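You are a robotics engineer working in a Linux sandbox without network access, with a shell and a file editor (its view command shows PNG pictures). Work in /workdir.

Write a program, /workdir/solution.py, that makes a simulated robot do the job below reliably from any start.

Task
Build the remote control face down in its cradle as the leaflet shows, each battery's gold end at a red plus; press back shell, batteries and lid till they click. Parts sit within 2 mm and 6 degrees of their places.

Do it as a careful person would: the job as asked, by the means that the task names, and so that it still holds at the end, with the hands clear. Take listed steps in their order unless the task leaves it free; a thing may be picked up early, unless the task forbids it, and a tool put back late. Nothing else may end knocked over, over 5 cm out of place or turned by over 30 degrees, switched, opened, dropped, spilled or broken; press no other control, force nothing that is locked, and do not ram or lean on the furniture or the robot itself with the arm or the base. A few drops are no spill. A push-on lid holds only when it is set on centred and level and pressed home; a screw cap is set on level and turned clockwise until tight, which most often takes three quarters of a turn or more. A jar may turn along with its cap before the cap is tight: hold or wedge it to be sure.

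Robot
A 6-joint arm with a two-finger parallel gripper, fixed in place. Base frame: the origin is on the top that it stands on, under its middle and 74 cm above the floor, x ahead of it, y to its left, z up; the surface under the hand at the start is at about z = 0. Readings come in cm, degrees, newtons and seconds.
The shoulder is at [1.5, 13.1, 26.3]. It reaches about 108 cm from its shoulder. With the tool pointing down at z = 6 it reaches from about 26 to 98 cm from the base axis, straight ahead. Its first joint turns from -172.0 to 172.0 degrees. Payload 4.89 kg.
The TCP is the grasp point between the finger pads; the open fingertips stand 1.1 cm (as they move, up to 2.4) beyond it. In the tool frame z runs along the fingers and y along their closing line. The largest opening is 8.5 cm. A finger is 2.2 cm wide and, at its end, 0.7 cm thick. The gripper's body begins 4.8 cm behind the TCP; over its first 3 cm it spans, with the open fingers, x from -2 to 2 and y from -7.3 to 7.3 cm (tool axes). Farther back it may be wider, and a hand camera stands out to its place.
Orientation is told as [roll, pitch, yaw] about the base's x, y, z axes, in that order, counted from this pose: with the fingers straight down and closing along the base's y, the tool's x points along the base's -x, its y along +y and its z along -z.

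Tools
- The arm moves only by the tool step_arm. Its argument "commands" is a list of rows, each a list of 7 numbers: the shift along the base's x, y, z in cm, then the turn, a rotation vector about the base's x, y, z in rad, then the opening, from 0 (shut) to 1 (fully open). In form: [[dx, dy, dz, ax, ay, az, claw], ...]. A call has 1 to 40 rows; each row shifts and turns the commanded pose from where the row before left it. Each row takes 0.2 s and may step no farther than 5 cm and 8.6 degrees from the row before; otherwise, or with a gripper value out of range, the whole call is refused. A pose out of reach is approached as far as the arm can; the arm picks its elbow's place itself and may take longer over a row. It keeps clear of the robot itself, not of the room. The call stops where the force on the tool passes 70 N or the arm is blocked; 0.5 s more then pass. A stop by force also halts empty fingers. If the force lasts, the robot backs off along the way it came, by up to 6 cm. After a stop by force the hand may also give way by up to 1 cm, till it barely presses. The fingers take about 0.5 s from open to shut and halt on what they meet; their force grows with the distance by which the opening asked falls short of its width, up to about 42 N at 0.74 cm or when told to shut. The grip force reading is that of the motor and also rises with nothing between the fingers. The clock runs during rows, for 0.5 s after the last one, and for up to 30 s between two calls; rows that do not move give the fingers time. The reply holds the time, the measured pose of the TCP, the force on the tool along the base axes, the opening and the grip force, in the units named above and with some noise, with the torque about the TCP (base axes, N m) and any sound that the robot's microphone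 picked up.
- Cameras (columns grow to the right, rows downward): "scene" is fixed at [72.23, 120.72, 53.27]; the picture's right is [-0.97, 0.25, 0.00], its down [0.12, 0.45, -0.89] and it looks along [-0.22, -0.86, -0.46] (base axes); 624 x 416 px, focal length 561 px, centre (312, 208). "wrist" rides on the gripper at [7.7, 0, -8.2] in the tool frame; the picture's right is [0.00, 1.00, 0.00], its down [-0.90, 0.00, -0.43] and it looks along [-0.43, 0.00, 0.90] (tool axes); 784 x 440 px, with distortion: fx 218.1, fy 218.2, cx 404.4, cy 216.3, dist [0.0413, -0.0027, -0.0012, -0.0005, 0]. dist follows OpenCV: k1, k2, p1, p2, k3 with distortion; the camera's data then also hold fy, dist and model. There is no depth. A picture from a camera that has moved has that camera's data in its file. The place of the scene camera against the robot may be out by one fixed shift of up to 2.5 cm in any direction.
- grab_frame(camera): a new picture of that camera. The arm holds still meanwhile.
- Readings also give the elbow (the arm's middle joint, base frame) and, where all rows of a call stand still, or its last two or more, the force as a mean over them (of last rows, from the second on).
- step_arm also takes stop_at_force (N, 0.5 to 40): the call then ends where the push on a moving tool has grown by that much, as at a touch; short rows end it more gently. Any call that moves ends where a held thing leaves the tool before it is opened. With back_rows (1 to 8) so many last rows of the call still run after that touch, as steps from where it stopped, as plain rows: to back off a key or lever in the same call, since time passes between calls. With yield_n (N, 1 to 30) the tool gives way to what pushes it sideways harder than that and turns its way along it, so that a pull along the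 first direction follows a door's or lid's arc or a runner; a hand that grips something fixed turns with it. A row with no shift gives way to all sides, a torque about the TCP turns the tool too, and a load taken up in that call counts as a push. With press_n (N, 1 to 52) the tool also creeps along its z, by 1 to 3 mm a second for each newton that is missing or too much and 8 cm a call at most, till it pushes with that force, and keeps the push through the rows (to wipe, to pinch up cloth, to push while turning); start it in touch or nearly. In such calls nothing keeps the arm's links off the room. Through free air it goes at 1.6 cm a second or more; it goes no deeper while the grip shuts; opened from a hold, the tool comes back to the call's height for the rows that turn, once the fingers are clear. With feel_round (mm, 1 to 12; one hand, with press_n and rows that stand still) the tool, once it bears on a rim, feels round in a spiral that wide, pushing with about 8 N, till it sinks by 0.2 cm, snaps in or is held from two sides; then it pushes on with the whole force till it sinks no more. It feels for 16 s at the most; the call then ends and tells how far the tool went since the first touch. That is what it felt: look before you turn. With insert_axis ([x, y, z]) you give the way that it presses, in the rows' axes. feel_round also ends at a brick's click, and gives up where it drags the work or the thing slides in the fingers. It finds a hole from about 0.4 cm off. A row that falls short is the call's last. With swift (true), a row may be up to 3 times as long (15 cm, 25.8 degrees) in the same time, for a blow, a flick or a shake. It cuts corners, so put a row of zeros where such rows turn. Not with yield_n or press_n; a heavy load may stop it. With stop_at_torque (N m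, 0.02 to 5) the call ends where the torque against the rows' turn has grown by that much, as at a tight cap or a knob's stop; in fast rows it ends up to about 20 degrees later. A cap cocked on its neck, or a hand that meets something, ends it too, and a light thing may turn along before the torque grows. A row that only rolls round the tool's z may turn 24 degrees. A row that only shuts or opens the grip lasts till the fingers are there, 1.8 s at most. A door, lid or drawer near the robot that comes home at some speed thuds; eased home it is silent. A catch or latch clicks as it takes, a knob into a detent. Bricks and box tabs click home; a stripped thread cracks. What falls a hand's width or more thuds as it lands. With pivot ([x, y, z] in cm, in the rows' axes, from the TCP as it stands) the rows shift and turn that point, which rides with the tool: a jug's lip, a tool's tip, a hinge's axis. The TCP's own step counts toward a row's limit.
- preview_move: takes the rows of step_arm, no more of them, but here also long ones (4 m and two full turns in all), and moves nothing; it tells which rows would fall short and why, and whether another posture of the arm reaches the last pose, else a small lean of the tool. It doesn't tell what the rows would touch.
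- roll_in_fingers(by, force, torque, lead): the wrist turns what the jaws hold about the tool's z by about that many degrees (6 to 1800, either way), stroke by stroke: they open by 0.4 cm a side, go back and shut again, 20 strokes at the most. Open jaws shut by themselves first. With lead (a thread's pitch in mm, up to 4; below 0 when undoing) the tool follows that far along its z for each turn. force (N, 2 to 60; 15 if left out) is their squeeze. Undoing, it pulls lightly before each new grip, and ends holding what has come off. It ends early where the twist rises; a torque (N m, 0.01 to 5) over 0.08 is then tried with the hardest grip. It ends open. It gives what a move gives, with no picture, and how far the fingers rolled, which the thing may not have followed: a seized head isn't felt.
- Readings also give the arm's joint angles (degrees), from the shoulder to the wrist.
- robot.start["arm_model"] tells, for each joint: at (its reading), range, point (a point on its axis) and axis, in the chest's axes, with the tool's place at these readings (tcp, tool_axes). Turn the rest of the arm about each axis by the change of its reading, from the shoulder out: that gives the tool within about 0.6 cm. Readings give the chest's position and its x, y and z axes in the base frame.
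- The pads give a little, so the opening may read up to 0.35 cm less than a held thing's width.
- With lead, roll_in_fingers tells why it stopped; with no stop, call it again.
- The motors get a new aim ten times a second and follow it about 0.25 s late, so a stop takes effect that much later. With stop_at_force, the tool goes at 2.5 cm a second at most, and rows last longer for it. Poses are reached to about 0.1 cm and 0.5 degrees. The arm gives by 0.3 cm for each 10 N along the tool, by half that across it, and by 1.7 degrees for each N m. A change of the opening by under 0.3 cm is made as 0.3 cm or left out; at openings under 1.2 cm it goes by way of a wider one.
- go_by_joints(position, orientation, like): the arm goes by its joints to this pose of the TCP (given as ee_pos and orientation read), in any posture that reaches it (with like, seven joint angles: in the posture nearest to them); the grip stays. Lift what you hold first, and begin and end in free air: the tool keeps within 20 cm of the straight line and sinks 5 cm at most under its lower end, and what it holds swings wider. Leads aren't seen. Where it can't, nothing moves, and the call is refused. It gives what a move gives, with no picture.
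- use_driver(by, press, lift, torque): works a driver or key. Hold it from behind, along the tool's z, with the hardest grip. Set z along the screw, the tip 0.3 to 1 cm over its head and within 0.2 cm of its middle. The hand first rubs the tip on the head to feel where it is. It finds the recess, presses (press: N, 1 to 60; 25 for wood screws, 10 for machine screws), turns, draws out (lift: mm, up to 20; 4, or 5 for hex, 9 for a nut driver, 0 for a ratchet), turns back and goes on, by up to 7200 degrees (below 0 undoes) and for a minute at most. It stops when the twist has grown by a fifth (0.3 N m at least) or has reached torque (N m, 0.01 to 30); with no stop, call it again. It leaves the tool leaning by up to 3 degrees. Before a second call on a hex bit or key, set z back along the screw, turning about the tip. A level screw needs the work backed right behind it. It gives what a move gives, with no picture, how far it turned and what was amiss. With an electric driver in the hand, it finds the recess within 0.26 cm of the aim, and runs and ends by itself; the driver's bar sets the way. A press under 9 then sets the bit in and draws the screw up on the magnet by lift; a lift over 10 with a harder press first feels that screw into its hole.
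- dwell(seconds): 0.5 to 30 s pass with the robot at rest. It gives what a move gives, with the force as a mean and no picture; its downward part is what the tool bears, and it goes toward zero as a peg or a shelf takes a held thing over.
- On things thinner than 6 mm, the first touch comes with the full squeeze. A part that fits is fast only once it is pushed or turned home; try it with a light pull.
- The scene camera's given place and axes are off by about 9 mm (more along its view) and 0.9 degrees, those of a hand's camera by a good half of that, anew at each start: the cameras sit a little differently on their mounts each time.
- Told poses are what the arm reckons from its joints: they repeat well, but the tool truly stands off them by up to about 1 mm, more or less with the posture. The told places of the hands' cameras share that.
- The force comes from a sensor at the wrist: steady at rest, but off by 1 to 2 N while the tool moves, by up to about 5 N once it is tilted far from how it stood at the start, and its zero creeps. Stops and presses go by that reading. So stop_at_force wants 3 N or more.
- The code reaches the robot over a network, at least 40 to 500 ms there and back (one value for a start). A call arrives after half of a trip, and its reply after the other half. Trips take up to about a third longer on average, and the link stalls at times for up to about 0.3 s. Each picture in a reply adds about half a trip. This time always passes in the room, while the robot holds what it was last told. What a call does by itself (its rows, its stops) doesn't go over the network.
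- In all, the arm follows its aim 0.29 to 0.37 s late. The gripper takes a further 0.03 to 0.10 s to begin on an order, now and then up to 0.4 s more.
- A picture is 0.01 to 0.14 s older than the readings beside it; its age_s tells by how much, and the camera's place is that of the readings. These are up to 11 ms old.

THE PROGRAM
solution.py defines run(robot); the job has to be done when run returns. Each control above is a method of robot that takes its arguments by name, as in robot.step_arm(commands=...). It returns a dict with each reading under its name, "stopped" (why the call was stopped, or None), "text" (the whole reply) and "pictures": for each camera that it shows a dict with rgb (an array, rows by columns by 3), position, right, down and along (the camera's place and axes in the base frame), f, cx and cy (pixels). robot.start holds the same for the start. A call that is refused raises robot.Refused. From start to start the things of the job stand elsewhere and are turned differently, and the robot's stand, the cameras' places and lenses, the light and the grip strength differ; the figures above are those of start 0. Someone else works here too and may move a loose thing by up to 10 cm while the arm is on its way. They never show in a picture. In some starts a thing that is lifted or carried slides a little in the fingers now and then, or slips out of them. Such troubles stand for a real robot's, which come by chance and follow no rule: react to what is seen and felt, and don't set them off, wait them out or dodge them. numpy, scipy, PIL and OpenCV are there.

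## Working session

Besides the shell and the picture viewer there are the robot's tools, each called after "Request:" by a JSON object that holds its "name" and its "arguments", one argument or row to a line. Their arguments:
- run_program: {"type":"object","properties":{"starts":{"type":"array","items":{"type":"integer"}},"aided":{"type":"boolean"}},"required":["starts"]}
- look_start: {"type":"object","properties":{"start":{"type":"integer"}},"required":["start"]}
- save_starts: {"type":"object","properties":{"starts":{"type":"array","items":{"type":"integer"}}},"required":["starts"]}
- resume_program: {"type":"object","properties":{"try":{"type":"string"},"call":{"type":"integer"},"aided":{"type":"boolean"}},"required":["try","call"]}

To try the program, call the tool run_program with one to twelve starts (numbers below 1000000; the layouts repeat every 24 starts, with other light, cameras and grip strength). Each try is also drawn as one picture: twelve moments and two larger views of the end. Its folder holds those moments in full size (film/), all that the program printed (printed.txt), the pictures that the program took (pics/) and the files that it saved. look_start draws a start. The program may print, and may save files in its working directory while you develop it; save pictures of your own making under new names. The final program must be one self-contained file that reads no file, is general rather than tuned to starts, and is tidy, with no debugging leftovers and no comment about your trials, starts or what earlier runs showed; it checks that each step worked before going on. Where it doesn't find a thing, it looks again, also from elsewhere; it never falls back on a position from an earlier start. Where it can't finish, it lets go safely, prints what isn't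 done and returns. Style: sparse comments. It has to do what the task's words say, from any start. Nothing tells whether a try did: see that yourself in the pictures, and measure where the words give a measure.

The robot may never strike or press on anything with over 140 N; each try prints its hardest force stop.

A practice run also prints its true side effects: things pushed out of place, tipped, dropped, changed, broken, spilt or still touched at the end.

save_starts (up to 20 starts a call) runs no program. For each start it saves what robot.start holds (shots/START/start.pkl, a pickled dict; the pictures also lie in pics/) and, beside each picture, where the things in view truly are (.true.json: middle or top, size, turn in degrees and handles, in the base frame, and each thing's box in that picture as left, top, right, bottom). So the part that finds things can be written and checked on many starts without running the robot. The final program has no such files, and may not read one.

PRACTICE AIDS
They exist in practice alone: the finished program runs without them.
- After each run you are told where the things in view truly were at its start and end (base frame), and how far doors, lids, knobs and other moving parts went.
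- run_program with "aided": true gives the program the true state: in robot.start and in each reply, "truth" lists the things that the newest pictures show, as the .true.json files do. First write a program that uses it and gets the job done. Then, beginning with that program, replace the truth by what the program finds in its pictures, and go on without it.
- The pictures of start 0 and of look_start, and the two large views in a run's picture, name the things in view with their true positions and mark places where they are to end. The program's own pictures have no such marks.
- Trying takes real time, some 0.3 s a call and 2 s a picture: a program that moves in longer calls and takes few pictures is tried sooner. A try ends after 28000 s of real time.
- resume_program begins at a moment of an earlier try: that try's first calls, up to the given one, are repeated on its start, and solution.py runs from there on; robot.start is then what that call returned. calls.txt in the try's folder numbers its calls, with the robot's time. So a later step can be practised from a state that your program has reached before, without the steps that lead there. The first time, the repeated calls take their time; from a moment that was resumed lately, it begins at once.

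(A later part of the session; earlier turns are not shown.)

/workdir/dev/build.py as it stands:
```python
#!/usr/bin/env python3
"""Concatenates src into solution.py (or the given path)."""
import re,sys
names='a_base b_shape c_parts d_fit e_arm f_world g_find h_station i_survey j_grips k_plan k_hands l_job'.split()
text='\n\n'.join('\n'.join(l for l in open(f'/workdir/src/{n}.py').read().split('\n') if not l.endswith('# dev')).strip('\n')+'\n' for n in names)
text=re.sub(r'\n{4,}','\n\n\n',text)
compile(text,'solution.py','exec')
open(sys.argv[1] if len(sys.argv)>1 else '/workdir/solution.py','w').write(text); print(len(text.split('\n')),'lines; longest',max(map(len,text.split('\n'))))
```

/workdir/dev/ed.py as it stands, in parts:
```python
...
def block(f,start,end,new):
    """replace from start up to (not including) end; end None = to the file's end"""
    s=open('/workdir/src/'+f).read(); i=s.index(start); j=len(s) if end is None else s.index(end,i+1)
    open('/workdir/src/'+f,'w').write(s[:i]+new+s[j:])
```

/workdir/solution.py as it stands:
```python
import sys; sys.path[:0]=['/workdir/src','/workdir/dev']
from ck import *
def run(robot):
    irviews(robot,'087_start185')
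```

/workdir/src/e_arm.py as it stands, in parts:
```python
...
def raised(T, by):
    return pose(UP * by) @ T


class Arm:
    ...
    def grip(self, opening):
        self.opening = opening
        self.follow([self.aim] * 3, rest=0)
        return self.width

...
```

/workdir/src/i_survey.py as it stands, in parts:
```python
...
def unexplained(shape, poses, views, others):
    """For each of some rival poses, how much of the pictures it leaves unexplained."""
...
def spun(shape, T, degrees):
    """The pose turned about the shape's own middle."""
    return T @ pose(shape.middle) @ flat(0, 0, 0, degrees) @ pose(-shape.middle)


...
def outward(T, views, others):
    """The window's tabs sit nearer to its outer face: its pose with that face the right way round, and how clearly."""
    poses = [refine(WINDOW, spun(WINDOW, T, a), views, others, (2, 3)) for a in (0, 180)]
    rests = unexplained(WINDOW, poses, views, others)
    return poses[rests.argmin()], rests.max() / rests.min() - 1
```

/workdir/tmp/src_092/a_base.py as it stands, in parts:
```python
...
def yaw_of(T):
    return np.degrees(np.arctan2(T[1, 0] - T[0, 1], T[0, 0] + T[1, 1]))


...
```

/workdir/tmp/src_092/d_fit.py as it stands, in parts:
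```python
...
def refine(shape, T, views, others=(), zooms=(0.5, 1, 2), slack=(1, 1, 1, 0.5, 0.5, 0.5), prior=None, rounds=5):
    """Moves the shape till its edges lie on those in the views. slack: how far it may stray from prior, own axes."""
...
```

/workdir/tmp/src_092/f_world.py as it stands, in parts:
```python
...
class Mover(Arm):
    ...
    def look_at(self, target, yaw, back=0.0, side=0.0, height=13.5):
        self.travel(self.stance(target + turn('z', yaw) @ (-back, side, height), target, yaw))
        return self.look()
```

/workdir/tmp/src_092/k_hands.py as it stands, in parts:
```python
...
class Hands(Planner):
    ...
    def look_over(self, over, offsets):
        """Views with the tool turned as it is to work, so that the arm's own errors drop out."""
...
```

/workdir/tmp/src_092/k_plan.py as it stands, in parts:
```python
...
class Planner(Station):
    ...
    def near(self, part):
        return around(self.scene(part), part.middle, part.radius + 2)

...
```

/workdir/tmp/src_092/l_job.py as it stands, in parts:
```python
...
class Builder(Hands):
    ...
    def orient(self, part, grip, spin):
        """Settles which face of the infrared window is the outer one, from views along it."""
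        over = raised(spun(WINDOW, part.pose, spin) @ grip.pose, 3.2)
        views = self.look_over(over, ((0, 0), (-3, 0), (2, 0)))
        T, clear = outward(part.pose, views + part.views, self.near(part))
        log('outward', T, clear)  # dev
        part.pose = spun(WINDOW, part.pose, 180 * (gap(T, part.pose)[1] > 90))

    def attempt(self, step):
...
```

View /workdir/tmp/s.png

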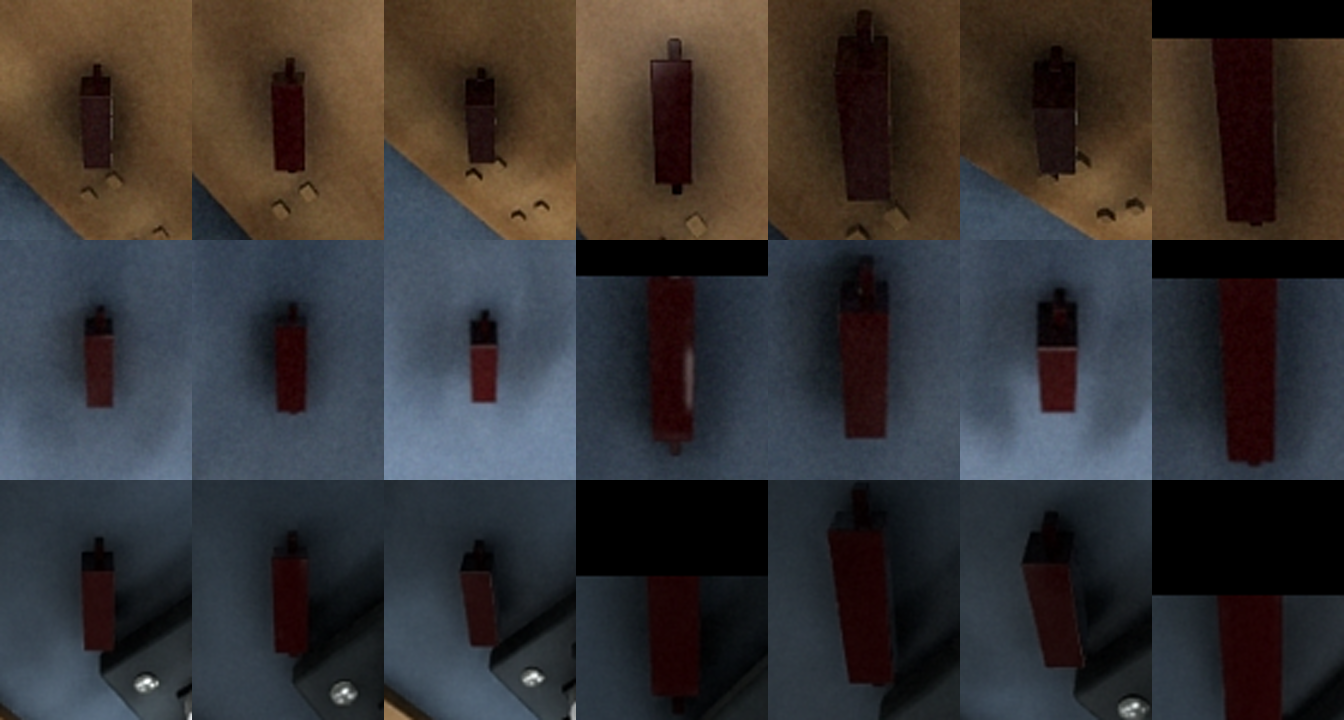

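```bash
cd /workdir && cat > tmp/e.py <<'EOF'
from ed import *
block('i_survey.py','def outward(',None,'''def outward(T, views, others):
    """The window's tabs sit nearer to its outer face: how much better a pose fits the views than the reversed one."""
    poses = [refine(WINDOW, spun(WINDOW, T, a), views, others, (2, 3)) for a in (0, 180)]
    as_is, reverse = unexplained(WINDOW, poses, views, others)
    return np.log(reverse / as_is)
''')
block('l_job.py','    def orient(','    def attempt(','''    def orient(self, part, grip, spin):
        """Settles which face of the infrared window is the outer one, from views along it; closer ones if in doubt."""
        over = raised(spun(WINDOW, part.pose, spin) @ grip.pose, 3.2)
        lead = outward(part.pose, self.look_over(over, ((0, 0), (-3, 0), (2, 0))) + part.views, self.near(part))
        log('outward', lead)  # dev
        for end in (0, 180):
            if abs(lead) < 0.04:
                with suppress(Trouble):
                    views = [self.look_at(part.middle, yaw_of(part.pose) + end, back, 0, height)
                             for back, height in ((1, 12.5), (3, 10), (5, 9), (9, 7))]
                    lead += outward(part.pose, views + part.views, self.near(part))
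                    log('outward', lead)  # dev
        part.pose = spun(WINDOW, part.pose, 180 * (lead < 0))

''')
EOF
PYTHONPATH=dev python3 tmp/e.py; grep -n "outward" src/*.py | grep -v "# dev"; dev/R; rm -rf runs/0[0-4]*/pics runs/05*/pics runs/06*/pics; df -h . | tail -1
```

```text
src/i_survey.py:128:def outward(T, views, others):
src/k_plan.py:195:        outward = np.degrees(np.arctan2(spot[1], spot[0]))
src/k_plan.py:207:                for yaw in outward + np.array([90, -90, 0, 180]) if price < best[0] else ():
src/l_job.py:197:        lead = outward(part.pose, self.look_over(over, ((0, 0), (-3, 0), (2, 0))) + part.views, self.near(part))
src/l_job.py:204:                    lead += outward(part.pose, views + part.views, self.near(part))
/dev/vda        252G   63G   19G  78% /
```

Request:
{"name": "run_program", "arguments": {
  "starts": [207,208,209,210,211,212,213,214,215,217,218,219],
  "aided": true
}}

```text
start 207: the program ran to its end; ended at 1140 s after 606 calls; force stops 0; side effects: none; picture: runs/098_start207/film.png
truly, at the start (base frame, cm): front shell middle [74.0, 46.8, 1.4], turned -103.0 degrees; display frame middle [82.6, 34.7, 1.7], turned -137.0 degrees; display middle [77.2, 39.9, 1.7], turned -132.0 degrees; key mat middle [43.1, 35.6, 0.4], turned -32.0 degrees; temperature rocker middle [68.1, 30.3, 1.2], turned 145.0 degrees; power key middle [52.5, 33.7, 0.4], turned -9.0 degrees; infrared window middle [44.0, -0.5, 0.6], turned -84.0 degrees; circuit board middle [57.2, 11.2, 2.1], turned -141.0 degrees; back shell middle [77.0, 60.8, 0.8], turned 3.0 degrees; black battery middle [46.2, 9.8, 1.3], turned -145.0 degrees; black battery middle [32.6, 10.1, 0.5], turned 0.0 degrees; battery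 lid middle [51.4, 2.4, 1.7], turned -139.0 degrees; parts board middle [51.4, 10.1, 0.8], turned -139.0 degrees; clogged filter middle [36.3, -1.7, 0.8], turned -45.0 degrees; remote control leaflet middle [85.3, 3.8, 13.3], turned -127.0 degrees; black thumb nut middle [26.4, -9.5, 5.0], turned -135.0 degrees
truly, at the end (base frame, cm): front shell middle [62.9, 23.4, 2.2], turned -135.0 degrees; back shell middle [62.9, 23.4, 3.0], turned -135.0 degrees; battery lid middle [59.8, 26.6, 3.7], turned -135.0 degrees; parts board middle [75.0, 34.7, 0.8], turned -134.0 degrees; parts board middle [51.4, 10.1, 0.8], turned -139.0 degrees; remote control leaflet middle [85.3, 3.8, 13.3], turned -127.0 degrees; clogged filter middle [36.3, -1.7, 0.8], turned -45.0 degrees
The remote control is built.

start 208: the program ran to its end; ended at 1193 s after 690 calls; force stops 0; side effects: none; picture: runs/098_start208/film.png
truly, at the start (base frame, cm): front shell middle [43.2, 14.5, 1.4], turned 135.0 degrees; display frame middle [82.9, 33.6, 1.7], turned -134.0 degrees; display middle [77.3, 38.6, 1.7], turned -129.0 degrees; key mat middle [38.6, 21.2, 0.4], turned 100.0 degrees; temperature rocker middle [93.5, 34.9, 0.4], turned 71.0 degrees; power key middle [71.6, 57.4, 0.4], turned -157.0 degrees; infrared window middle [45.4, -3.4, 0.6], turned -24.0 degrees; circuit board middle [57.5, 13.1, 2.1], turned -140.0 degrees; back shell middle [87.7, 51.2, 0.8], turned -67.0 degrees; black battery middle [48.7, 9.3, 1.3], turned -11.0 degrees; black battery middle [31.1, 25.4, 0.5], turned -160.0 degrees; battery lid middle [51.9, 4.2, 1.7], turned -138.0 degrees; filter cassette leaflet middle [41.2, -38.4, 13.3], turned -135.0 degrees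; black thumb nut middle [26.4, -9.5, 5.0], turned -135.0 degrees; clogged filter middle [36.3, -1.7, 0.8], turned -45.0 degrees; grille middle [19.4, -16.5, 3.9], turned -135.0 degrees
truly, at the end (base frame, cm): front shell middle [62.9, 23.4, 2.2], turned -135.0 degrees; back shell middle [62.9, 23.4, 3.0], turned -135.0 degrees; battery lid middle [59.8, 26.6, 3.7], turned -135.0 degrees; parts board middle [51.7, 11.8, 0.8], turned -138.0 degrees; parts board middle [75.4, 33.4, 0.8], turned -131.0 degrees; remote control leaflet middle [87.9, 6.9, 13.3], turned -136.0 degrees; clogged filter middle [36.3, -1.7, 0.8], turned -45.0 degrees
The remote control is built.

start 209: the program ran to its end; ended at 1110 s after 619 calls; force stops 0; side effects: none; picture: runs/098_start209/film.png
truly, at the start (base frame, cm): front shell middle [80.9, 57.8, 0.6], turned 114.0 degrees; display frame middle [78.9, 38.3, 1.7], turned -134.0 degrees; display middle [73.3, 43.3, 1.7], turned -129.0 degrees; key mat middle [43.0, 36.3, 0.4], turned 17.0 degrees; temperature rocker middle [57.0, 46.0, 0.4], turned 68.0 degrees; power key middle [72.9, 34.3, 1.2], turned 137.0 degrees; infrared window middle [69.4, 21.1, 0.6], turned 98.0 degrees; circuit board middle [51.5, 13.3, 2.1], turned -128.0 degrees; back shell middle [85.8, 47.3, 0.8], turned -119.0 degrees; black battery middle [41.8, 26.5, 0.5], turned 157.0 degrees; black battery middle [34.4, 33.1, 0.5], turned -101.0 degrees; battery lid middle [47.7, 3.5, 1.7], turned -126.0 degrees
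truly, at the end (base frame, cm): front shell middle [59.4, 27.0, 2.2], turned -135.0 degrees; back shell middle [59.4, 27.0, 3.0], turned -135.0 degrees; battery lid middle [56.2, 30.1, 3.7], turned -135.0 degrees; parts board middle [71.4, 38.1, 0.8], turned -131.0 degrees; parts board middle [46.0, 10.9, 0.8], turned -126.0 degrees; remote control leaflet middle [75.2, 7.6, 13.3], turned -135.0 degrees; clogged filter middle [32.8, 1.8, 0.8], turned -45.0 degrees
The remote control is built.

start 210: the program ran to its end; ended at 1122 s after 648 calls; force stops 0; side effects: none; picture: runs/098_start210/film.png
truly, at the start (base frame, cm): front shell middle [56.4, 30.0, 1.6], turned 84.0 degrees; display frame middle [71.7, 24.5, 1.7], turned -138.0 degrees; display middle [66.4, 29.8, 1.7], turned -133.0 degrees; key mat middle [40.4, 25.2, 0.4], turned -17.0 degrees; temperature rocker middle [59.2, 39.6, 0.4], turned -6.0 degrees; power key middle [72.0, 44.6, 0.4], turned -175.0 degrees; infrared window middle [27.1, 19.2, 0.4], turned -103.0 degrees; circuit board middle [38.0, 9.4, 2.1], turned -122.0 degrees; back shell middle [84.1, 37.3, 0.8], turned -79.0 degrees; black battery middle [38.1, 3.2, 1.3], turned -96.0 degrees; black battery middle [38.1, -14.5, 0.5], turned -176.0 degrees; battery lid middle [35.4, -0.8, 1.7], turned -120.0 degrees; remote control leaflet middle [68.6, -11.9, 13.3], turned -142.0 degrees; parts board middle [32.8, 6.4, 0.8], turned -120.0 degrees; clogged filter middle [25.7, -12.3, 0.8], turned -45.0 degrees; parts board middle [64.1, 24.7, 0.8], turned -135.0 degrees
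truly, at the end (base frame, cm): front shell middle [52.3, 12.8, 2.2], turned -135.0 degrees; back shell middle [52.3, 12.8, 3.0], turned -135.0 degrees; battery lid middle [49.1, 16.0, 3.7], turned -135.0 degrees; parts board middle [64.1, 24.7, 0.8], turned -135.0 degrees; parts board middle [32.8, 6.4, 0.8], turned -120.0 degrees; remote control leaflet middle [68.6, -11.9, 13.3], turned -142.0 degrees; clogged filter middle [25.7, -12.3, 0.8], turned -45.0 degrees
The remote control is built.

start 211: the program ran to its end; ended at 1063 s after 655 calls; force stops 0; side effects: none; picture: runs/098_start211/film.png
truly, at the start (base frame, cm): front shell middle [73.1, 42.6, 0.6], turned 128.0 degrees; display frame middle [70.6, 25.3, 1.7], turned -136.0 degrees; display middle [65.1, 30.5, 1.7], turned -131.0 degrees; key mat middle [42.9, 34.5, 0.4], turned 141.0 degrees; temperature rocker middle [49.3, 24.4, 0.7], turned -136.0 degrees; power key middle [60.7, 24.6, 1.2], turned 125.0 degrees; infrared window middle [38.4, 20.2, 0.6], turned -101.0 degrees; circuit board middle [46.1, 2.4, 2.1], turned -137.0 degrees; back shell middle [83.2, 27.9, 0.8], turned -139.0 degrees; black battery middle [30.5, -7.4, 0.5], turned -138.0 degrees; black battery middle [27.3, 15.0, 0.5], turned -173.0 degrees; battery lid middle [40.9, -6.7, 1.7], turned -135.0 degrees; parts board middle [63.0, 25.3, 0.8], turned -133.0 degrees; parts board middle [40.4, 0.9, 0.8], turned -135.0 degrees
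truly, at the end (base frame, cm): front shell middle [52.3, 12.8, 2.2], turned -135.0 degrees; back shell middle [52.3, 12.8, 3.0], turned -135.0 degrees; battery lid middle [49.1, 16.0, 3.7], turned -135.0 degrees; parts board middle [63.0, 25.3, 0.8], turned -133.0 degrees; parts board middle [40.4, 0.9, 0.8], turned -135.0 degrees; remote control leaflet middle [64.7, -14.7, 13.3], turned -126.0 degrees; clogged filter middle [25.7, -12.3, 0.8], turned -45.0 degrees
The remote control is built.

start 212: the program ran to its end; ended at 1194 s after 612 calls; force stops 0; side effects: none; picture: runs/098_start212/film.png
truly, at the start (base frame, cm): front shell middle [85.1, 51.4, 1.8], turned 141.0 degrees; display frame middle [72.4, 36.9, 1.7], turned -137.0 degrees; display middle [67.0, 42.0, 1.7], turned -132.0 degrees; key mat middle [25.4, 20.6, 0.4], turned -146.0 degrees; temperature rocker middle [31.8, 28.5, 0.4], turned -42.0 degrees; power key middle [45.7, 42.9, 0.4], turned -43.0 degrees; infrared window middle [49.5, 7.1, 0.6], turned 86.0 degrees; circuit board middle [46.1, 16.6, 2.1], turned -137.0 degrees; back shell middle [81.9, 45.7, 0.8], turned -144.0 degrees; black battery middle [34.0, 27.4, 0.5], turned 134.0 degrees; black battery middle [29.7, 11.5, 1.1], turned 171.0 degrees; battery lid middle [40.9, 7.4, 1.7], turned -135.0 degrees; parts board middle [40.4, 15.1, 0.8], turned -135.0 degrees
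truly, at the end (base frame, cm): front shell middle [52.2, 26.9, 2.2], turned -135.0 degrees; back shell middle [52.2, 26.9, 3.0], turned -135.0 degrees; battery lid middle [49.1, 30.1, 3.7], turned -135.0 degrees; parts board middle [64.9, 36.9, 0.8], turned -134.0 degrees; parts board middle [40.4, 15.1, 0.8], turned -135.0 degrees; remote control leaflet middle [65.2, 5.0, 13.3], turned -135.0 degrees; clogged filter middle [25.7, 1.8, 0.8], turned -45.0 degrees
The remote control is built.

start 213: the program ran to its end; ended at 1216 s after 707 calls; force stops 0; side effects: none; picture: runs/098_start213/film.png
truly, at the start (base frame, cm): front shell middle [99.2, -13.5, 1.5], turned 113.0 degrees; display frame middle [78.0, -33.4, 1.7], turned 177.0 degrees; display middle [78.0, -25.9, 1.7], turned -178.0 degrees; key mat middle [67.9, -9.7, 0.4], turned -149.0 degrees; temperature rocker middle [88.7, -43.6, 0.4], turned 139.0 degrees; power key middle [61.3, -39.7, 0.4], turned 20.0 degrees; infrared window middle [25.0, -20.8, 0.6], turned 124.0 degrees; circuit board middle [44.8, -25.3, 2.1], turned 179.0 degrees; back shell middle [89.5, -13.5, 0.8], turned 2.0 degrees; black battery middle [35.3, -17.5, 1.3], turned -120.0 degrees; black battery middle [28.9, -25.7, 1.0], turned 107.0 degrees; battery lid middle [34.7, -28.2, 1.7], turned -179.0 degrees; parts board middle [39.6, -22.3, 0.8], turned -179.0 degrees; parts board middle [72.8, -27.9, 0.8], turned -180.0 degrees; clogged filter middle [19.5, -26.9, 0.8], turned -90.0 degrees; remote control leaflet middle [46.3, -53.2, 13.3], turned -178.0 degrees
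truly, at the end (base frame, cm): front shell middle [56.0, -27.9, 2.2], turned -180.0 degrees; back shell middle [56.0, -27.9, 3.0], turned -180.0 degrees; battery lid middle [56.0, -23.4, 3.7], turned -179.0 degrees; parts board middle [39.6, -22.3, 0.8], turned -179.0 degrees; parts board middle [72.8, -27.9, 0.8], turned -180.0 degrees; remote control leaflet middle [46.3, -53.2, 13.3], turned -178.0 degrees; clogged filter middle [19.5, -26.9, 0.8], turned -90.0 degrees
The remote control is built.

start 214: the program ran to its end; ended at 1004 s after 606 calls; force stops 0; side effects: none; picture: runs/098_start214/film.png
truly, at the start (base frame, cm): front shell middle [88.6, 45.2, 2.2], turned 41.0 degrees; display frame middle [79.1, 26.6, 1.7], turned -132.0 degrees; display middle [73.2, 31.3, 1.7], turned -127.0 degrees; key mat middle [45.9, 33.5, 0.4], turned -3.0 degrees; temperature rocker middle [61.6, 53.4, 0.4], turned 71.0 degrees; infrared window middle [41.8, -7.1, 1.4], turned -67.0 degrees; circuit board middle [52.7, 2.0, 2.1], turned -137.0 degrees; back shell middle [90.9, 37.9, 0.8], turned -1.0 degrees; black battery middle [44.3, -0.9, 1.5], turned -135.0 degrees; black battery middle [25.9, 13.2, 0.5], turned 61.0 degrees; battery lid middle [47.6, -7.2, 1.7], turned -135.0 degrees
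truly, at the end (base frame, cm): front shell middle [55.8, 16.3, 2.2], turned -135.0 degrees; back shell middle [55.8, 16.3, 3.0], turned -135.0 degrees; battery lid middle [52.7, 19.5, 3.7], turned -135.0 degrees; parts board middle [46.9, 0.4, 0.8], turned -135.0 degrees; parts board middle [71.5, 26.0, 0.8], turned -129.0 degrees; remote control leaflet middle [75.6, -1.9, 13.3], turned -134.0 degrees; clogged filter middle [29.3, -8.8, 0.8], turned -45.0 degrees
The remote control is built.

start 215: the program ran to its end; ended at 1049 s after 650 calls; force stops 0; side effects: none; picture: runs/098_start215/film.png
truly, at the start (base frame, cm): front shell middle [44.5, 28.9, 0.6], turned 99.0 degrees; display frame middle [79.0, 33.3, 1.7], turned -147.0 degrees; display middle [74.6, 39.4, 1.7], turned -142.0 degrees; key mat middle [42.6, 20.3, 0.8], turned -160.0 degrees; temperature rocker middle [85.5, 28.4, 0.4], turned -65.0 degrees; power key middle [66.6, 35.0, 1.2], turned -52.0 degrees; infrared window middle [43.6, -8.6, 0.6], turned -55.0 degrees; circuit board middle [53.5, 10.1, 2.1], turned -138.0 degrees; back shell middle [88.2, 47.0, 0.8], turned -3.0 degrees; black battery middle [34.1, 15.5, 0.5], turned -102.0 degrees; black battery middle [44.0, 5.8, 1.3], turned -38.0 degrees; battery lid middle [48.2, 1.0, 1.7], turned -136.0 degrees; remote control leaflet middle [82.5, 3.6, 13.3], turned -143.0 degrees; parts board middle [47.7, 8.6, 0.8], turned -136.0 degrees; clogged filter middle [32.8, -5.2, 0.8], turned -45.0 degrees; filter cassette leaflet middle [37.7, -41.9, 13.3], turned -135.0 degrees
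truly, at the end (base frame, cm): front shell middle [59.4, 19.9, 2.2], turned -135.0 degrees; back shell middle [59.4, 19.9, 3.0], turned -135.0 degrees; battery lid middle [56.2, 23.0, 3.7], turned -135.0 degrees; parts board middle [47.6, 8.5, 0.8], turned -136.0 degrees; parts board middle [71.5, 34.7, 0.8], turned -144.0 degrees; remote control leaflet middle [82.5, 3.6, 13.3], turned -143.0 degrees; clogged filter middle [32.8, -5.2, 0.8], turned -45.0 degrees
The remote control is built.

start 217: the program ran to its end; ended at 942 s after 590 calls; force stops 0; side effects: none; picture: runs/098_start217/film.png
truly, at the start (base frame, cm): front shell middle [79.0, -22.9, 1.2], turned 162.0 degrees; display frame middle [73.2, -22.5, 1.7], turned 173.0 degrees; display middle [73.8, -15.0, 1.7], turned 178.0 degrees; key mat middle [23.9, -22.4, 0.9], turned 14.0 degrees; temperature rocker middle [49.7, -5.6, 0.4], turned -84.0 degrees; power key middle [54.6, 2.7, 0.4], turned -95.0 degrees; infrared window middle [58.3, -1.3, 0.6], turned -159.0 degrees; circuit board middle [38.8, -17.5, 2.1], turned -170.0 degrees; back shell middle [92.0, -10.8, 0.8], turned 171.0 degrees; black battery middle [30.2, -15.3, 1.5], turned -168.0 degrees; black battery middle [24.5, -32.4, 0.5], turned -178.0 degrees; battery lid middle [29.5, -22.4, 1.7], turned -168.0 degrees; remote control leaflet middle [52.1, -47.7, 13.3], turned 175.0 degrees; parts board middle [33.1, -15.6, 0.8], turned -168.0 degrees; clogged filter middle [14.5, -16.9, 0.8], turned -90.0 degrees; filter cassette leaflet middle [-8.0, -46.3, 13.3], turned 180.0 degrees
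truly, at the end (base frame, cm): front shell middle [51.0, -17.9, 2.2], turned -180.0 degrees; back shell middle [51.0, -17.9, 3.0], turned -180.0 degrees; battery lid middle [51.0, -13.4, 3.7], turned -180.0 degrees; parts board middle [68.4, -16.6, 0.8], turned 176.0 degrees; parts board middle [33.1, -15.6, 0.8], turned -168.0 degrees; remote control leaflet middle [52.1, -47.7, 13.3], turned 175.0 degrees; clogged filter middle [14.5, -16.9, 0.8], turned -90.0 degrees
The remote control is built.

start 218: the program ran to its end; ended at 1024 s after 621 calls; force stops 0; side effects: none; picture: runs/098_start218/film.png
truly, at the start (base frame, cm): front shell middle [64.5, 31.0, 2.0], turned 64.0 degrees; display frame middle [75.9, 25.7, 1.7], turned -142.0 degrees; display middle [71.0, 31.3, 1.8], turned -137.0 degrees; key mat middle [47.7, 36.6, 0.4], turned -173.0 degrees; temperature rocker middle [56.9, 23.9, 0.9], turned 124.0 degrees; power key middle [65.9, 25.9, 1.2], turned 57.0 degrees; infrared window middle [41.9, 23.8, 0.6], turned 24.0 degrees; circuit board middle [51.0, 2.7, 2.1], turned -140.0 degrees; back shell middle [78.5, 42.9, 0.8], turned 58.0 degrees; black battery middle [30.8, 13.1, 0.5], turned -132.0 degrees; black battery middle [34.3, 3.1, 1.3], turned -103.0 degrees; battery lid middle [45.3, -6.2, 1.7], turned -138.0 degrees; parts board middle [68.4, 26.4, 0.8], turned -139.0 degrees; parts board middle [45.1, 1.4, 0.8], turned -138.0 degrees; remote control leaflet middle [69.0, -10.1, 13.3], turned -144.0 degrees
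truly, at the end (base frame, cm): front shell middle [55.8, 16.3, 2.2], turned -135.0 degrees; back shell middle [55.8, 16.3, 3.0], turned -135.0 degrees; battery lid middle [52.7, 19.5, 3.7], turned -135.0 degrees; parts board middle [68.5, 26.4, 0.8], turned -139.0 degrees; parts board middle [45.1, 1.4, 0.8], turned -138.0 degrees; remote control leaflet middle [69.0, -10.1, 13.3], turned -144.0 degrees; clogged filter middle [29.3, -8.8, 0.8], turned -45.0 degrees
The remote control is built.

start 219: the program ran to its end; ended at 1241 s after 684 calls; force stops 0; side effects: none; picture: runs/098_start219/film.png
truly, at the start (base frame, cm): front shell middle [83.5, 38.6, 2.0], turned -136.0 degrees; display frame middle [79.5, 33.0, 1.7], turned -136.0 degrees; display middle [74.0, 38.1, 1.7], turned -131.0 degrees; key mat middle [51.2, 37.8, 0.4], turned -136.0 degrees; temperature rocker middle [59.3, 46.6, 0.4], turned 153.0 degrees; power key middle [78.7, 21.4, 0.4], turned 42.0 degrees; infrared window middle [44.1, 27.5, 0.6], turned 62.0 degrees; circuit board middle [52.3, 5.9, 2.1], turned -132.0 degrees; back shell middle [90.0, 44.2, 0.8], turned -44.0 degrees; black battery middle [31.0, 17.3, 0.5], turned 98.0 degrees; black battery middle [38.4, 0.9, 1.4], turned -118.0 degrees; battery lid middle [47.9, -3.7, 1.7], turned -130.0 degrees; parts board middle [46.7, 3.8, 0.8], turned -130.0 degrees; clogged filter middle [32.8, -5.2, 0.8], turned -45.0 degrees
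truly, at the end (base frame, cm): front shell middle [59.4, 19.9, 2.2], turned -135.0 degrees; back shell middle [59.4, 19.9, 3.0], turned -135.0 degrees; battery lid middle [56.2, 23.0, 3.7], turned -135.0 degrees; parts board middle [71.9, 32.9, 0.8], turned -133.0 degrees; parts board middle [46.7, 3.8, 0.8], turned -130.0 degrees; remote control leaflet middle [80.9, 1.3, 13.3], turned -126.0 degrees; clogged filter middle [32.8, -5.2, 0.8], turned -45.0 degrees
The remote control is built.
```

```bash
cd /workdir; W=400 dev/S; dev/A | cut -c1-250; grep -h "^outward" runs/098*/log.txt | tr '\n' ' '; grep -h "gauge" runs/098*/log.txt; grep -h "checkpoint battery_lid" runs/098*/log.txt; grep -h "!station" runs/098*/log.txt
```

```text
207(L15) [rocker] coax (.02 -.04 .00 y-.1 t0.0) -.01; [infrared_window] coax (-.05 .22 .00 y0.6 t0.0) -.04; [battery_lid] END;
208(L16) [front_shell] stuck .27; [rocker] shift; [power_key] T: has slipped out; [back_shell] coax (-.06 .04 .00 y0.2 t0.0) -.22; [first_battery] T: has slipped out; [second_battery] shift; [battery_lid] END;
209(L17) [front_shell] stuck .47; [infrared_window] shift; [first_battery] coax (-.19 .26 .00 y0.6 t0.0) -.03; [battery_lid] END;
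210(L18) [power_key] resurvey; [infrared_window] shift; shift; [battery_lid] END;
211(L19) [rocker] shift; [first_battery] shift; [second_battery] shift; [battery_lid] END;
212(L20) [key_mat] shift; [second_battery] shift; T: has slipped out; [battery_lid] END;
213(L21) [front_shell] T: has slipped out; [rocker] shift; coax (-.11 -.02 .00 y0.0 t0.1) -.02; [infrared_window] shift; [back_shell] T: has slipped out; stuck .25; [battery_lid] END;
214(L22) [front_shell] shift; [second_battery] shift; stuck .21; [battery_lid] END;
215(L23) [front_shell] stuck .24; [key_mat] shift; [back_shell] T: has slipped out; T: has slipped out; coax (-.03 .07 .00 y0.2 t0.0) -.23; [battery_lid] END;
217(L1) [key_mat] shift; [back_shell] stuck .22; [battery_lid] END;
218(L2) [rocker] shift; [infrared_window] stuck .45; [second_battery] shift; [battery_lid] END;
219(L3) [front_shell] shift; T: has slipped out; shift; T: has slipped out; near .50 (83.63 38.65 .38 y-132.6 t0.0); near .21 (76.13 46.65 -.03 y40.5 t0.0); shift; [battery_lid] END;
outward .02 outward .08 outward .07 outward .03 outward .09 outward .12 outward .02 outward .08 outward .08 outward .04 outward .11 outward .06 outward .08 outward .07 outward .04 outward .04 outward .12 gauge 10 -.01 [-.01 -.03 -.08 -.17 .05 -.03] (.00 -.01 1.59 y0.1 t0.0)
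gauge 10 -.02 [-.01 -.04 -.08 -.18 -.06 .25] (.01 .03 1.58 y-.3 t0.0)
gauge 10 -.03 [.03 -.03 -.06 -.12 -.11 .02] (.04 -.02 1.57 y-.0 t0.0)
gauge 10 -.04 [-.02 -.08 -.06 -.30 .07 -.04] (.00 .03 1.56 y-.0 t0.0)
gauge 10 .00 [-.03 -.04 -.10 -.23 .07 .14] (-.04 -.01 1.60 y-.1 t0.0)
gauge 10 -.02 [.01 -.01 -.08 -.09 -.07 .14] (-.02 .00 1.58 y0.0 t0.0)
gauge 10 -.01 [-.04 -.06 -.11 -.36 .06 .02] (-.01 .04 1.59 y0.0 t0.1)
gauge 10 .00 [.00 -.03 -.09 -.20 -.03 .07] (.01 .03 1.60 y0.0 t0.0)
gauge 10 -.02 [-.02 .00 -.06 -.11 .03 -.06] (.02 .02 1.58 y0.1 t0.0)
gauge 10 .05 [-.02 .00 -.13 -.21 .10 -.25] (-.01 -.02 1.65 y0.1 t0.0)
gauge 10 -.02 [-.02 -.02 -.05 -.16 .11 -.26] (-.01 .02 1.58 y0.4 t0.0)
gauge 10 -.01 [-.02 -.02 -.08 -.13 .12 -.14] (-.02 .02 1.59 y0.2 t0.0)
== checkpoint battery_lid call 565 [.02 .04 .03]
== checkpoint battery_lid call 647 [-.02 .00 .02]
== checkpoint battery_lid call 577 [-.03 .04 .01]
== checkpoint battery_lid call 611 [.04 .02 .01]
== checkpoint battery_lid call 611 [-.01 .02 .00]
== checkpoint battery_lid call 574 [-.05 .04 .01]
== checkpoint battery_lid call 665 [-.06 .02 -.02]
== checkpoint battery_lid call 560 [.04 .04 -.01]
== checkpoint battery_lid call 610 [.04 -.05 -.01]
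== checkpoint battery_lid call 547 [.02 .02 .01]
== checkpoint battery_lid call 570 [-.03 -.03 -.01]
== checkpoint battery_lid call 645 [-.03 -.04 .02]
```

```bash
cd /workdir && grep -h "^inspect front" runs/092_start189/log.txt runs/092_start193/log.txt | head -3; grep -h "^inspect display fr" runs/092_start189/log.txt runs/092_start193/log.txt; cp -r src tmp/src_098; python3 dev/build.py tmp/solution_098.py; wc -l tmp/solution_098.py; rm -rf runs/07*/pics runs/08*/pics; cat solution.py
```

```text
inspect front shell .70 (99.27 -13.56 1.29 y111.6 t6.8)
inspect front shell .68 (55.97 -27.42 2.10 y178.3 t1.3)
inspect front shell .88 (78.91 -22.97 .47 y162.6 t7.4)
inspect display frame .51 (77.93 -33.60 1.58 y-3.1 t1.6)
inspect display frame .53 (73.19 -22.51 1.52 y-7.0 t0.7)
2016 lines; longest 128
2015 tmp/solution_098.py
import sys; sys.path[:0]=['/workdir/src','/workdir/dev']
from ck import *
def run(robot):
    whole(robot)
```

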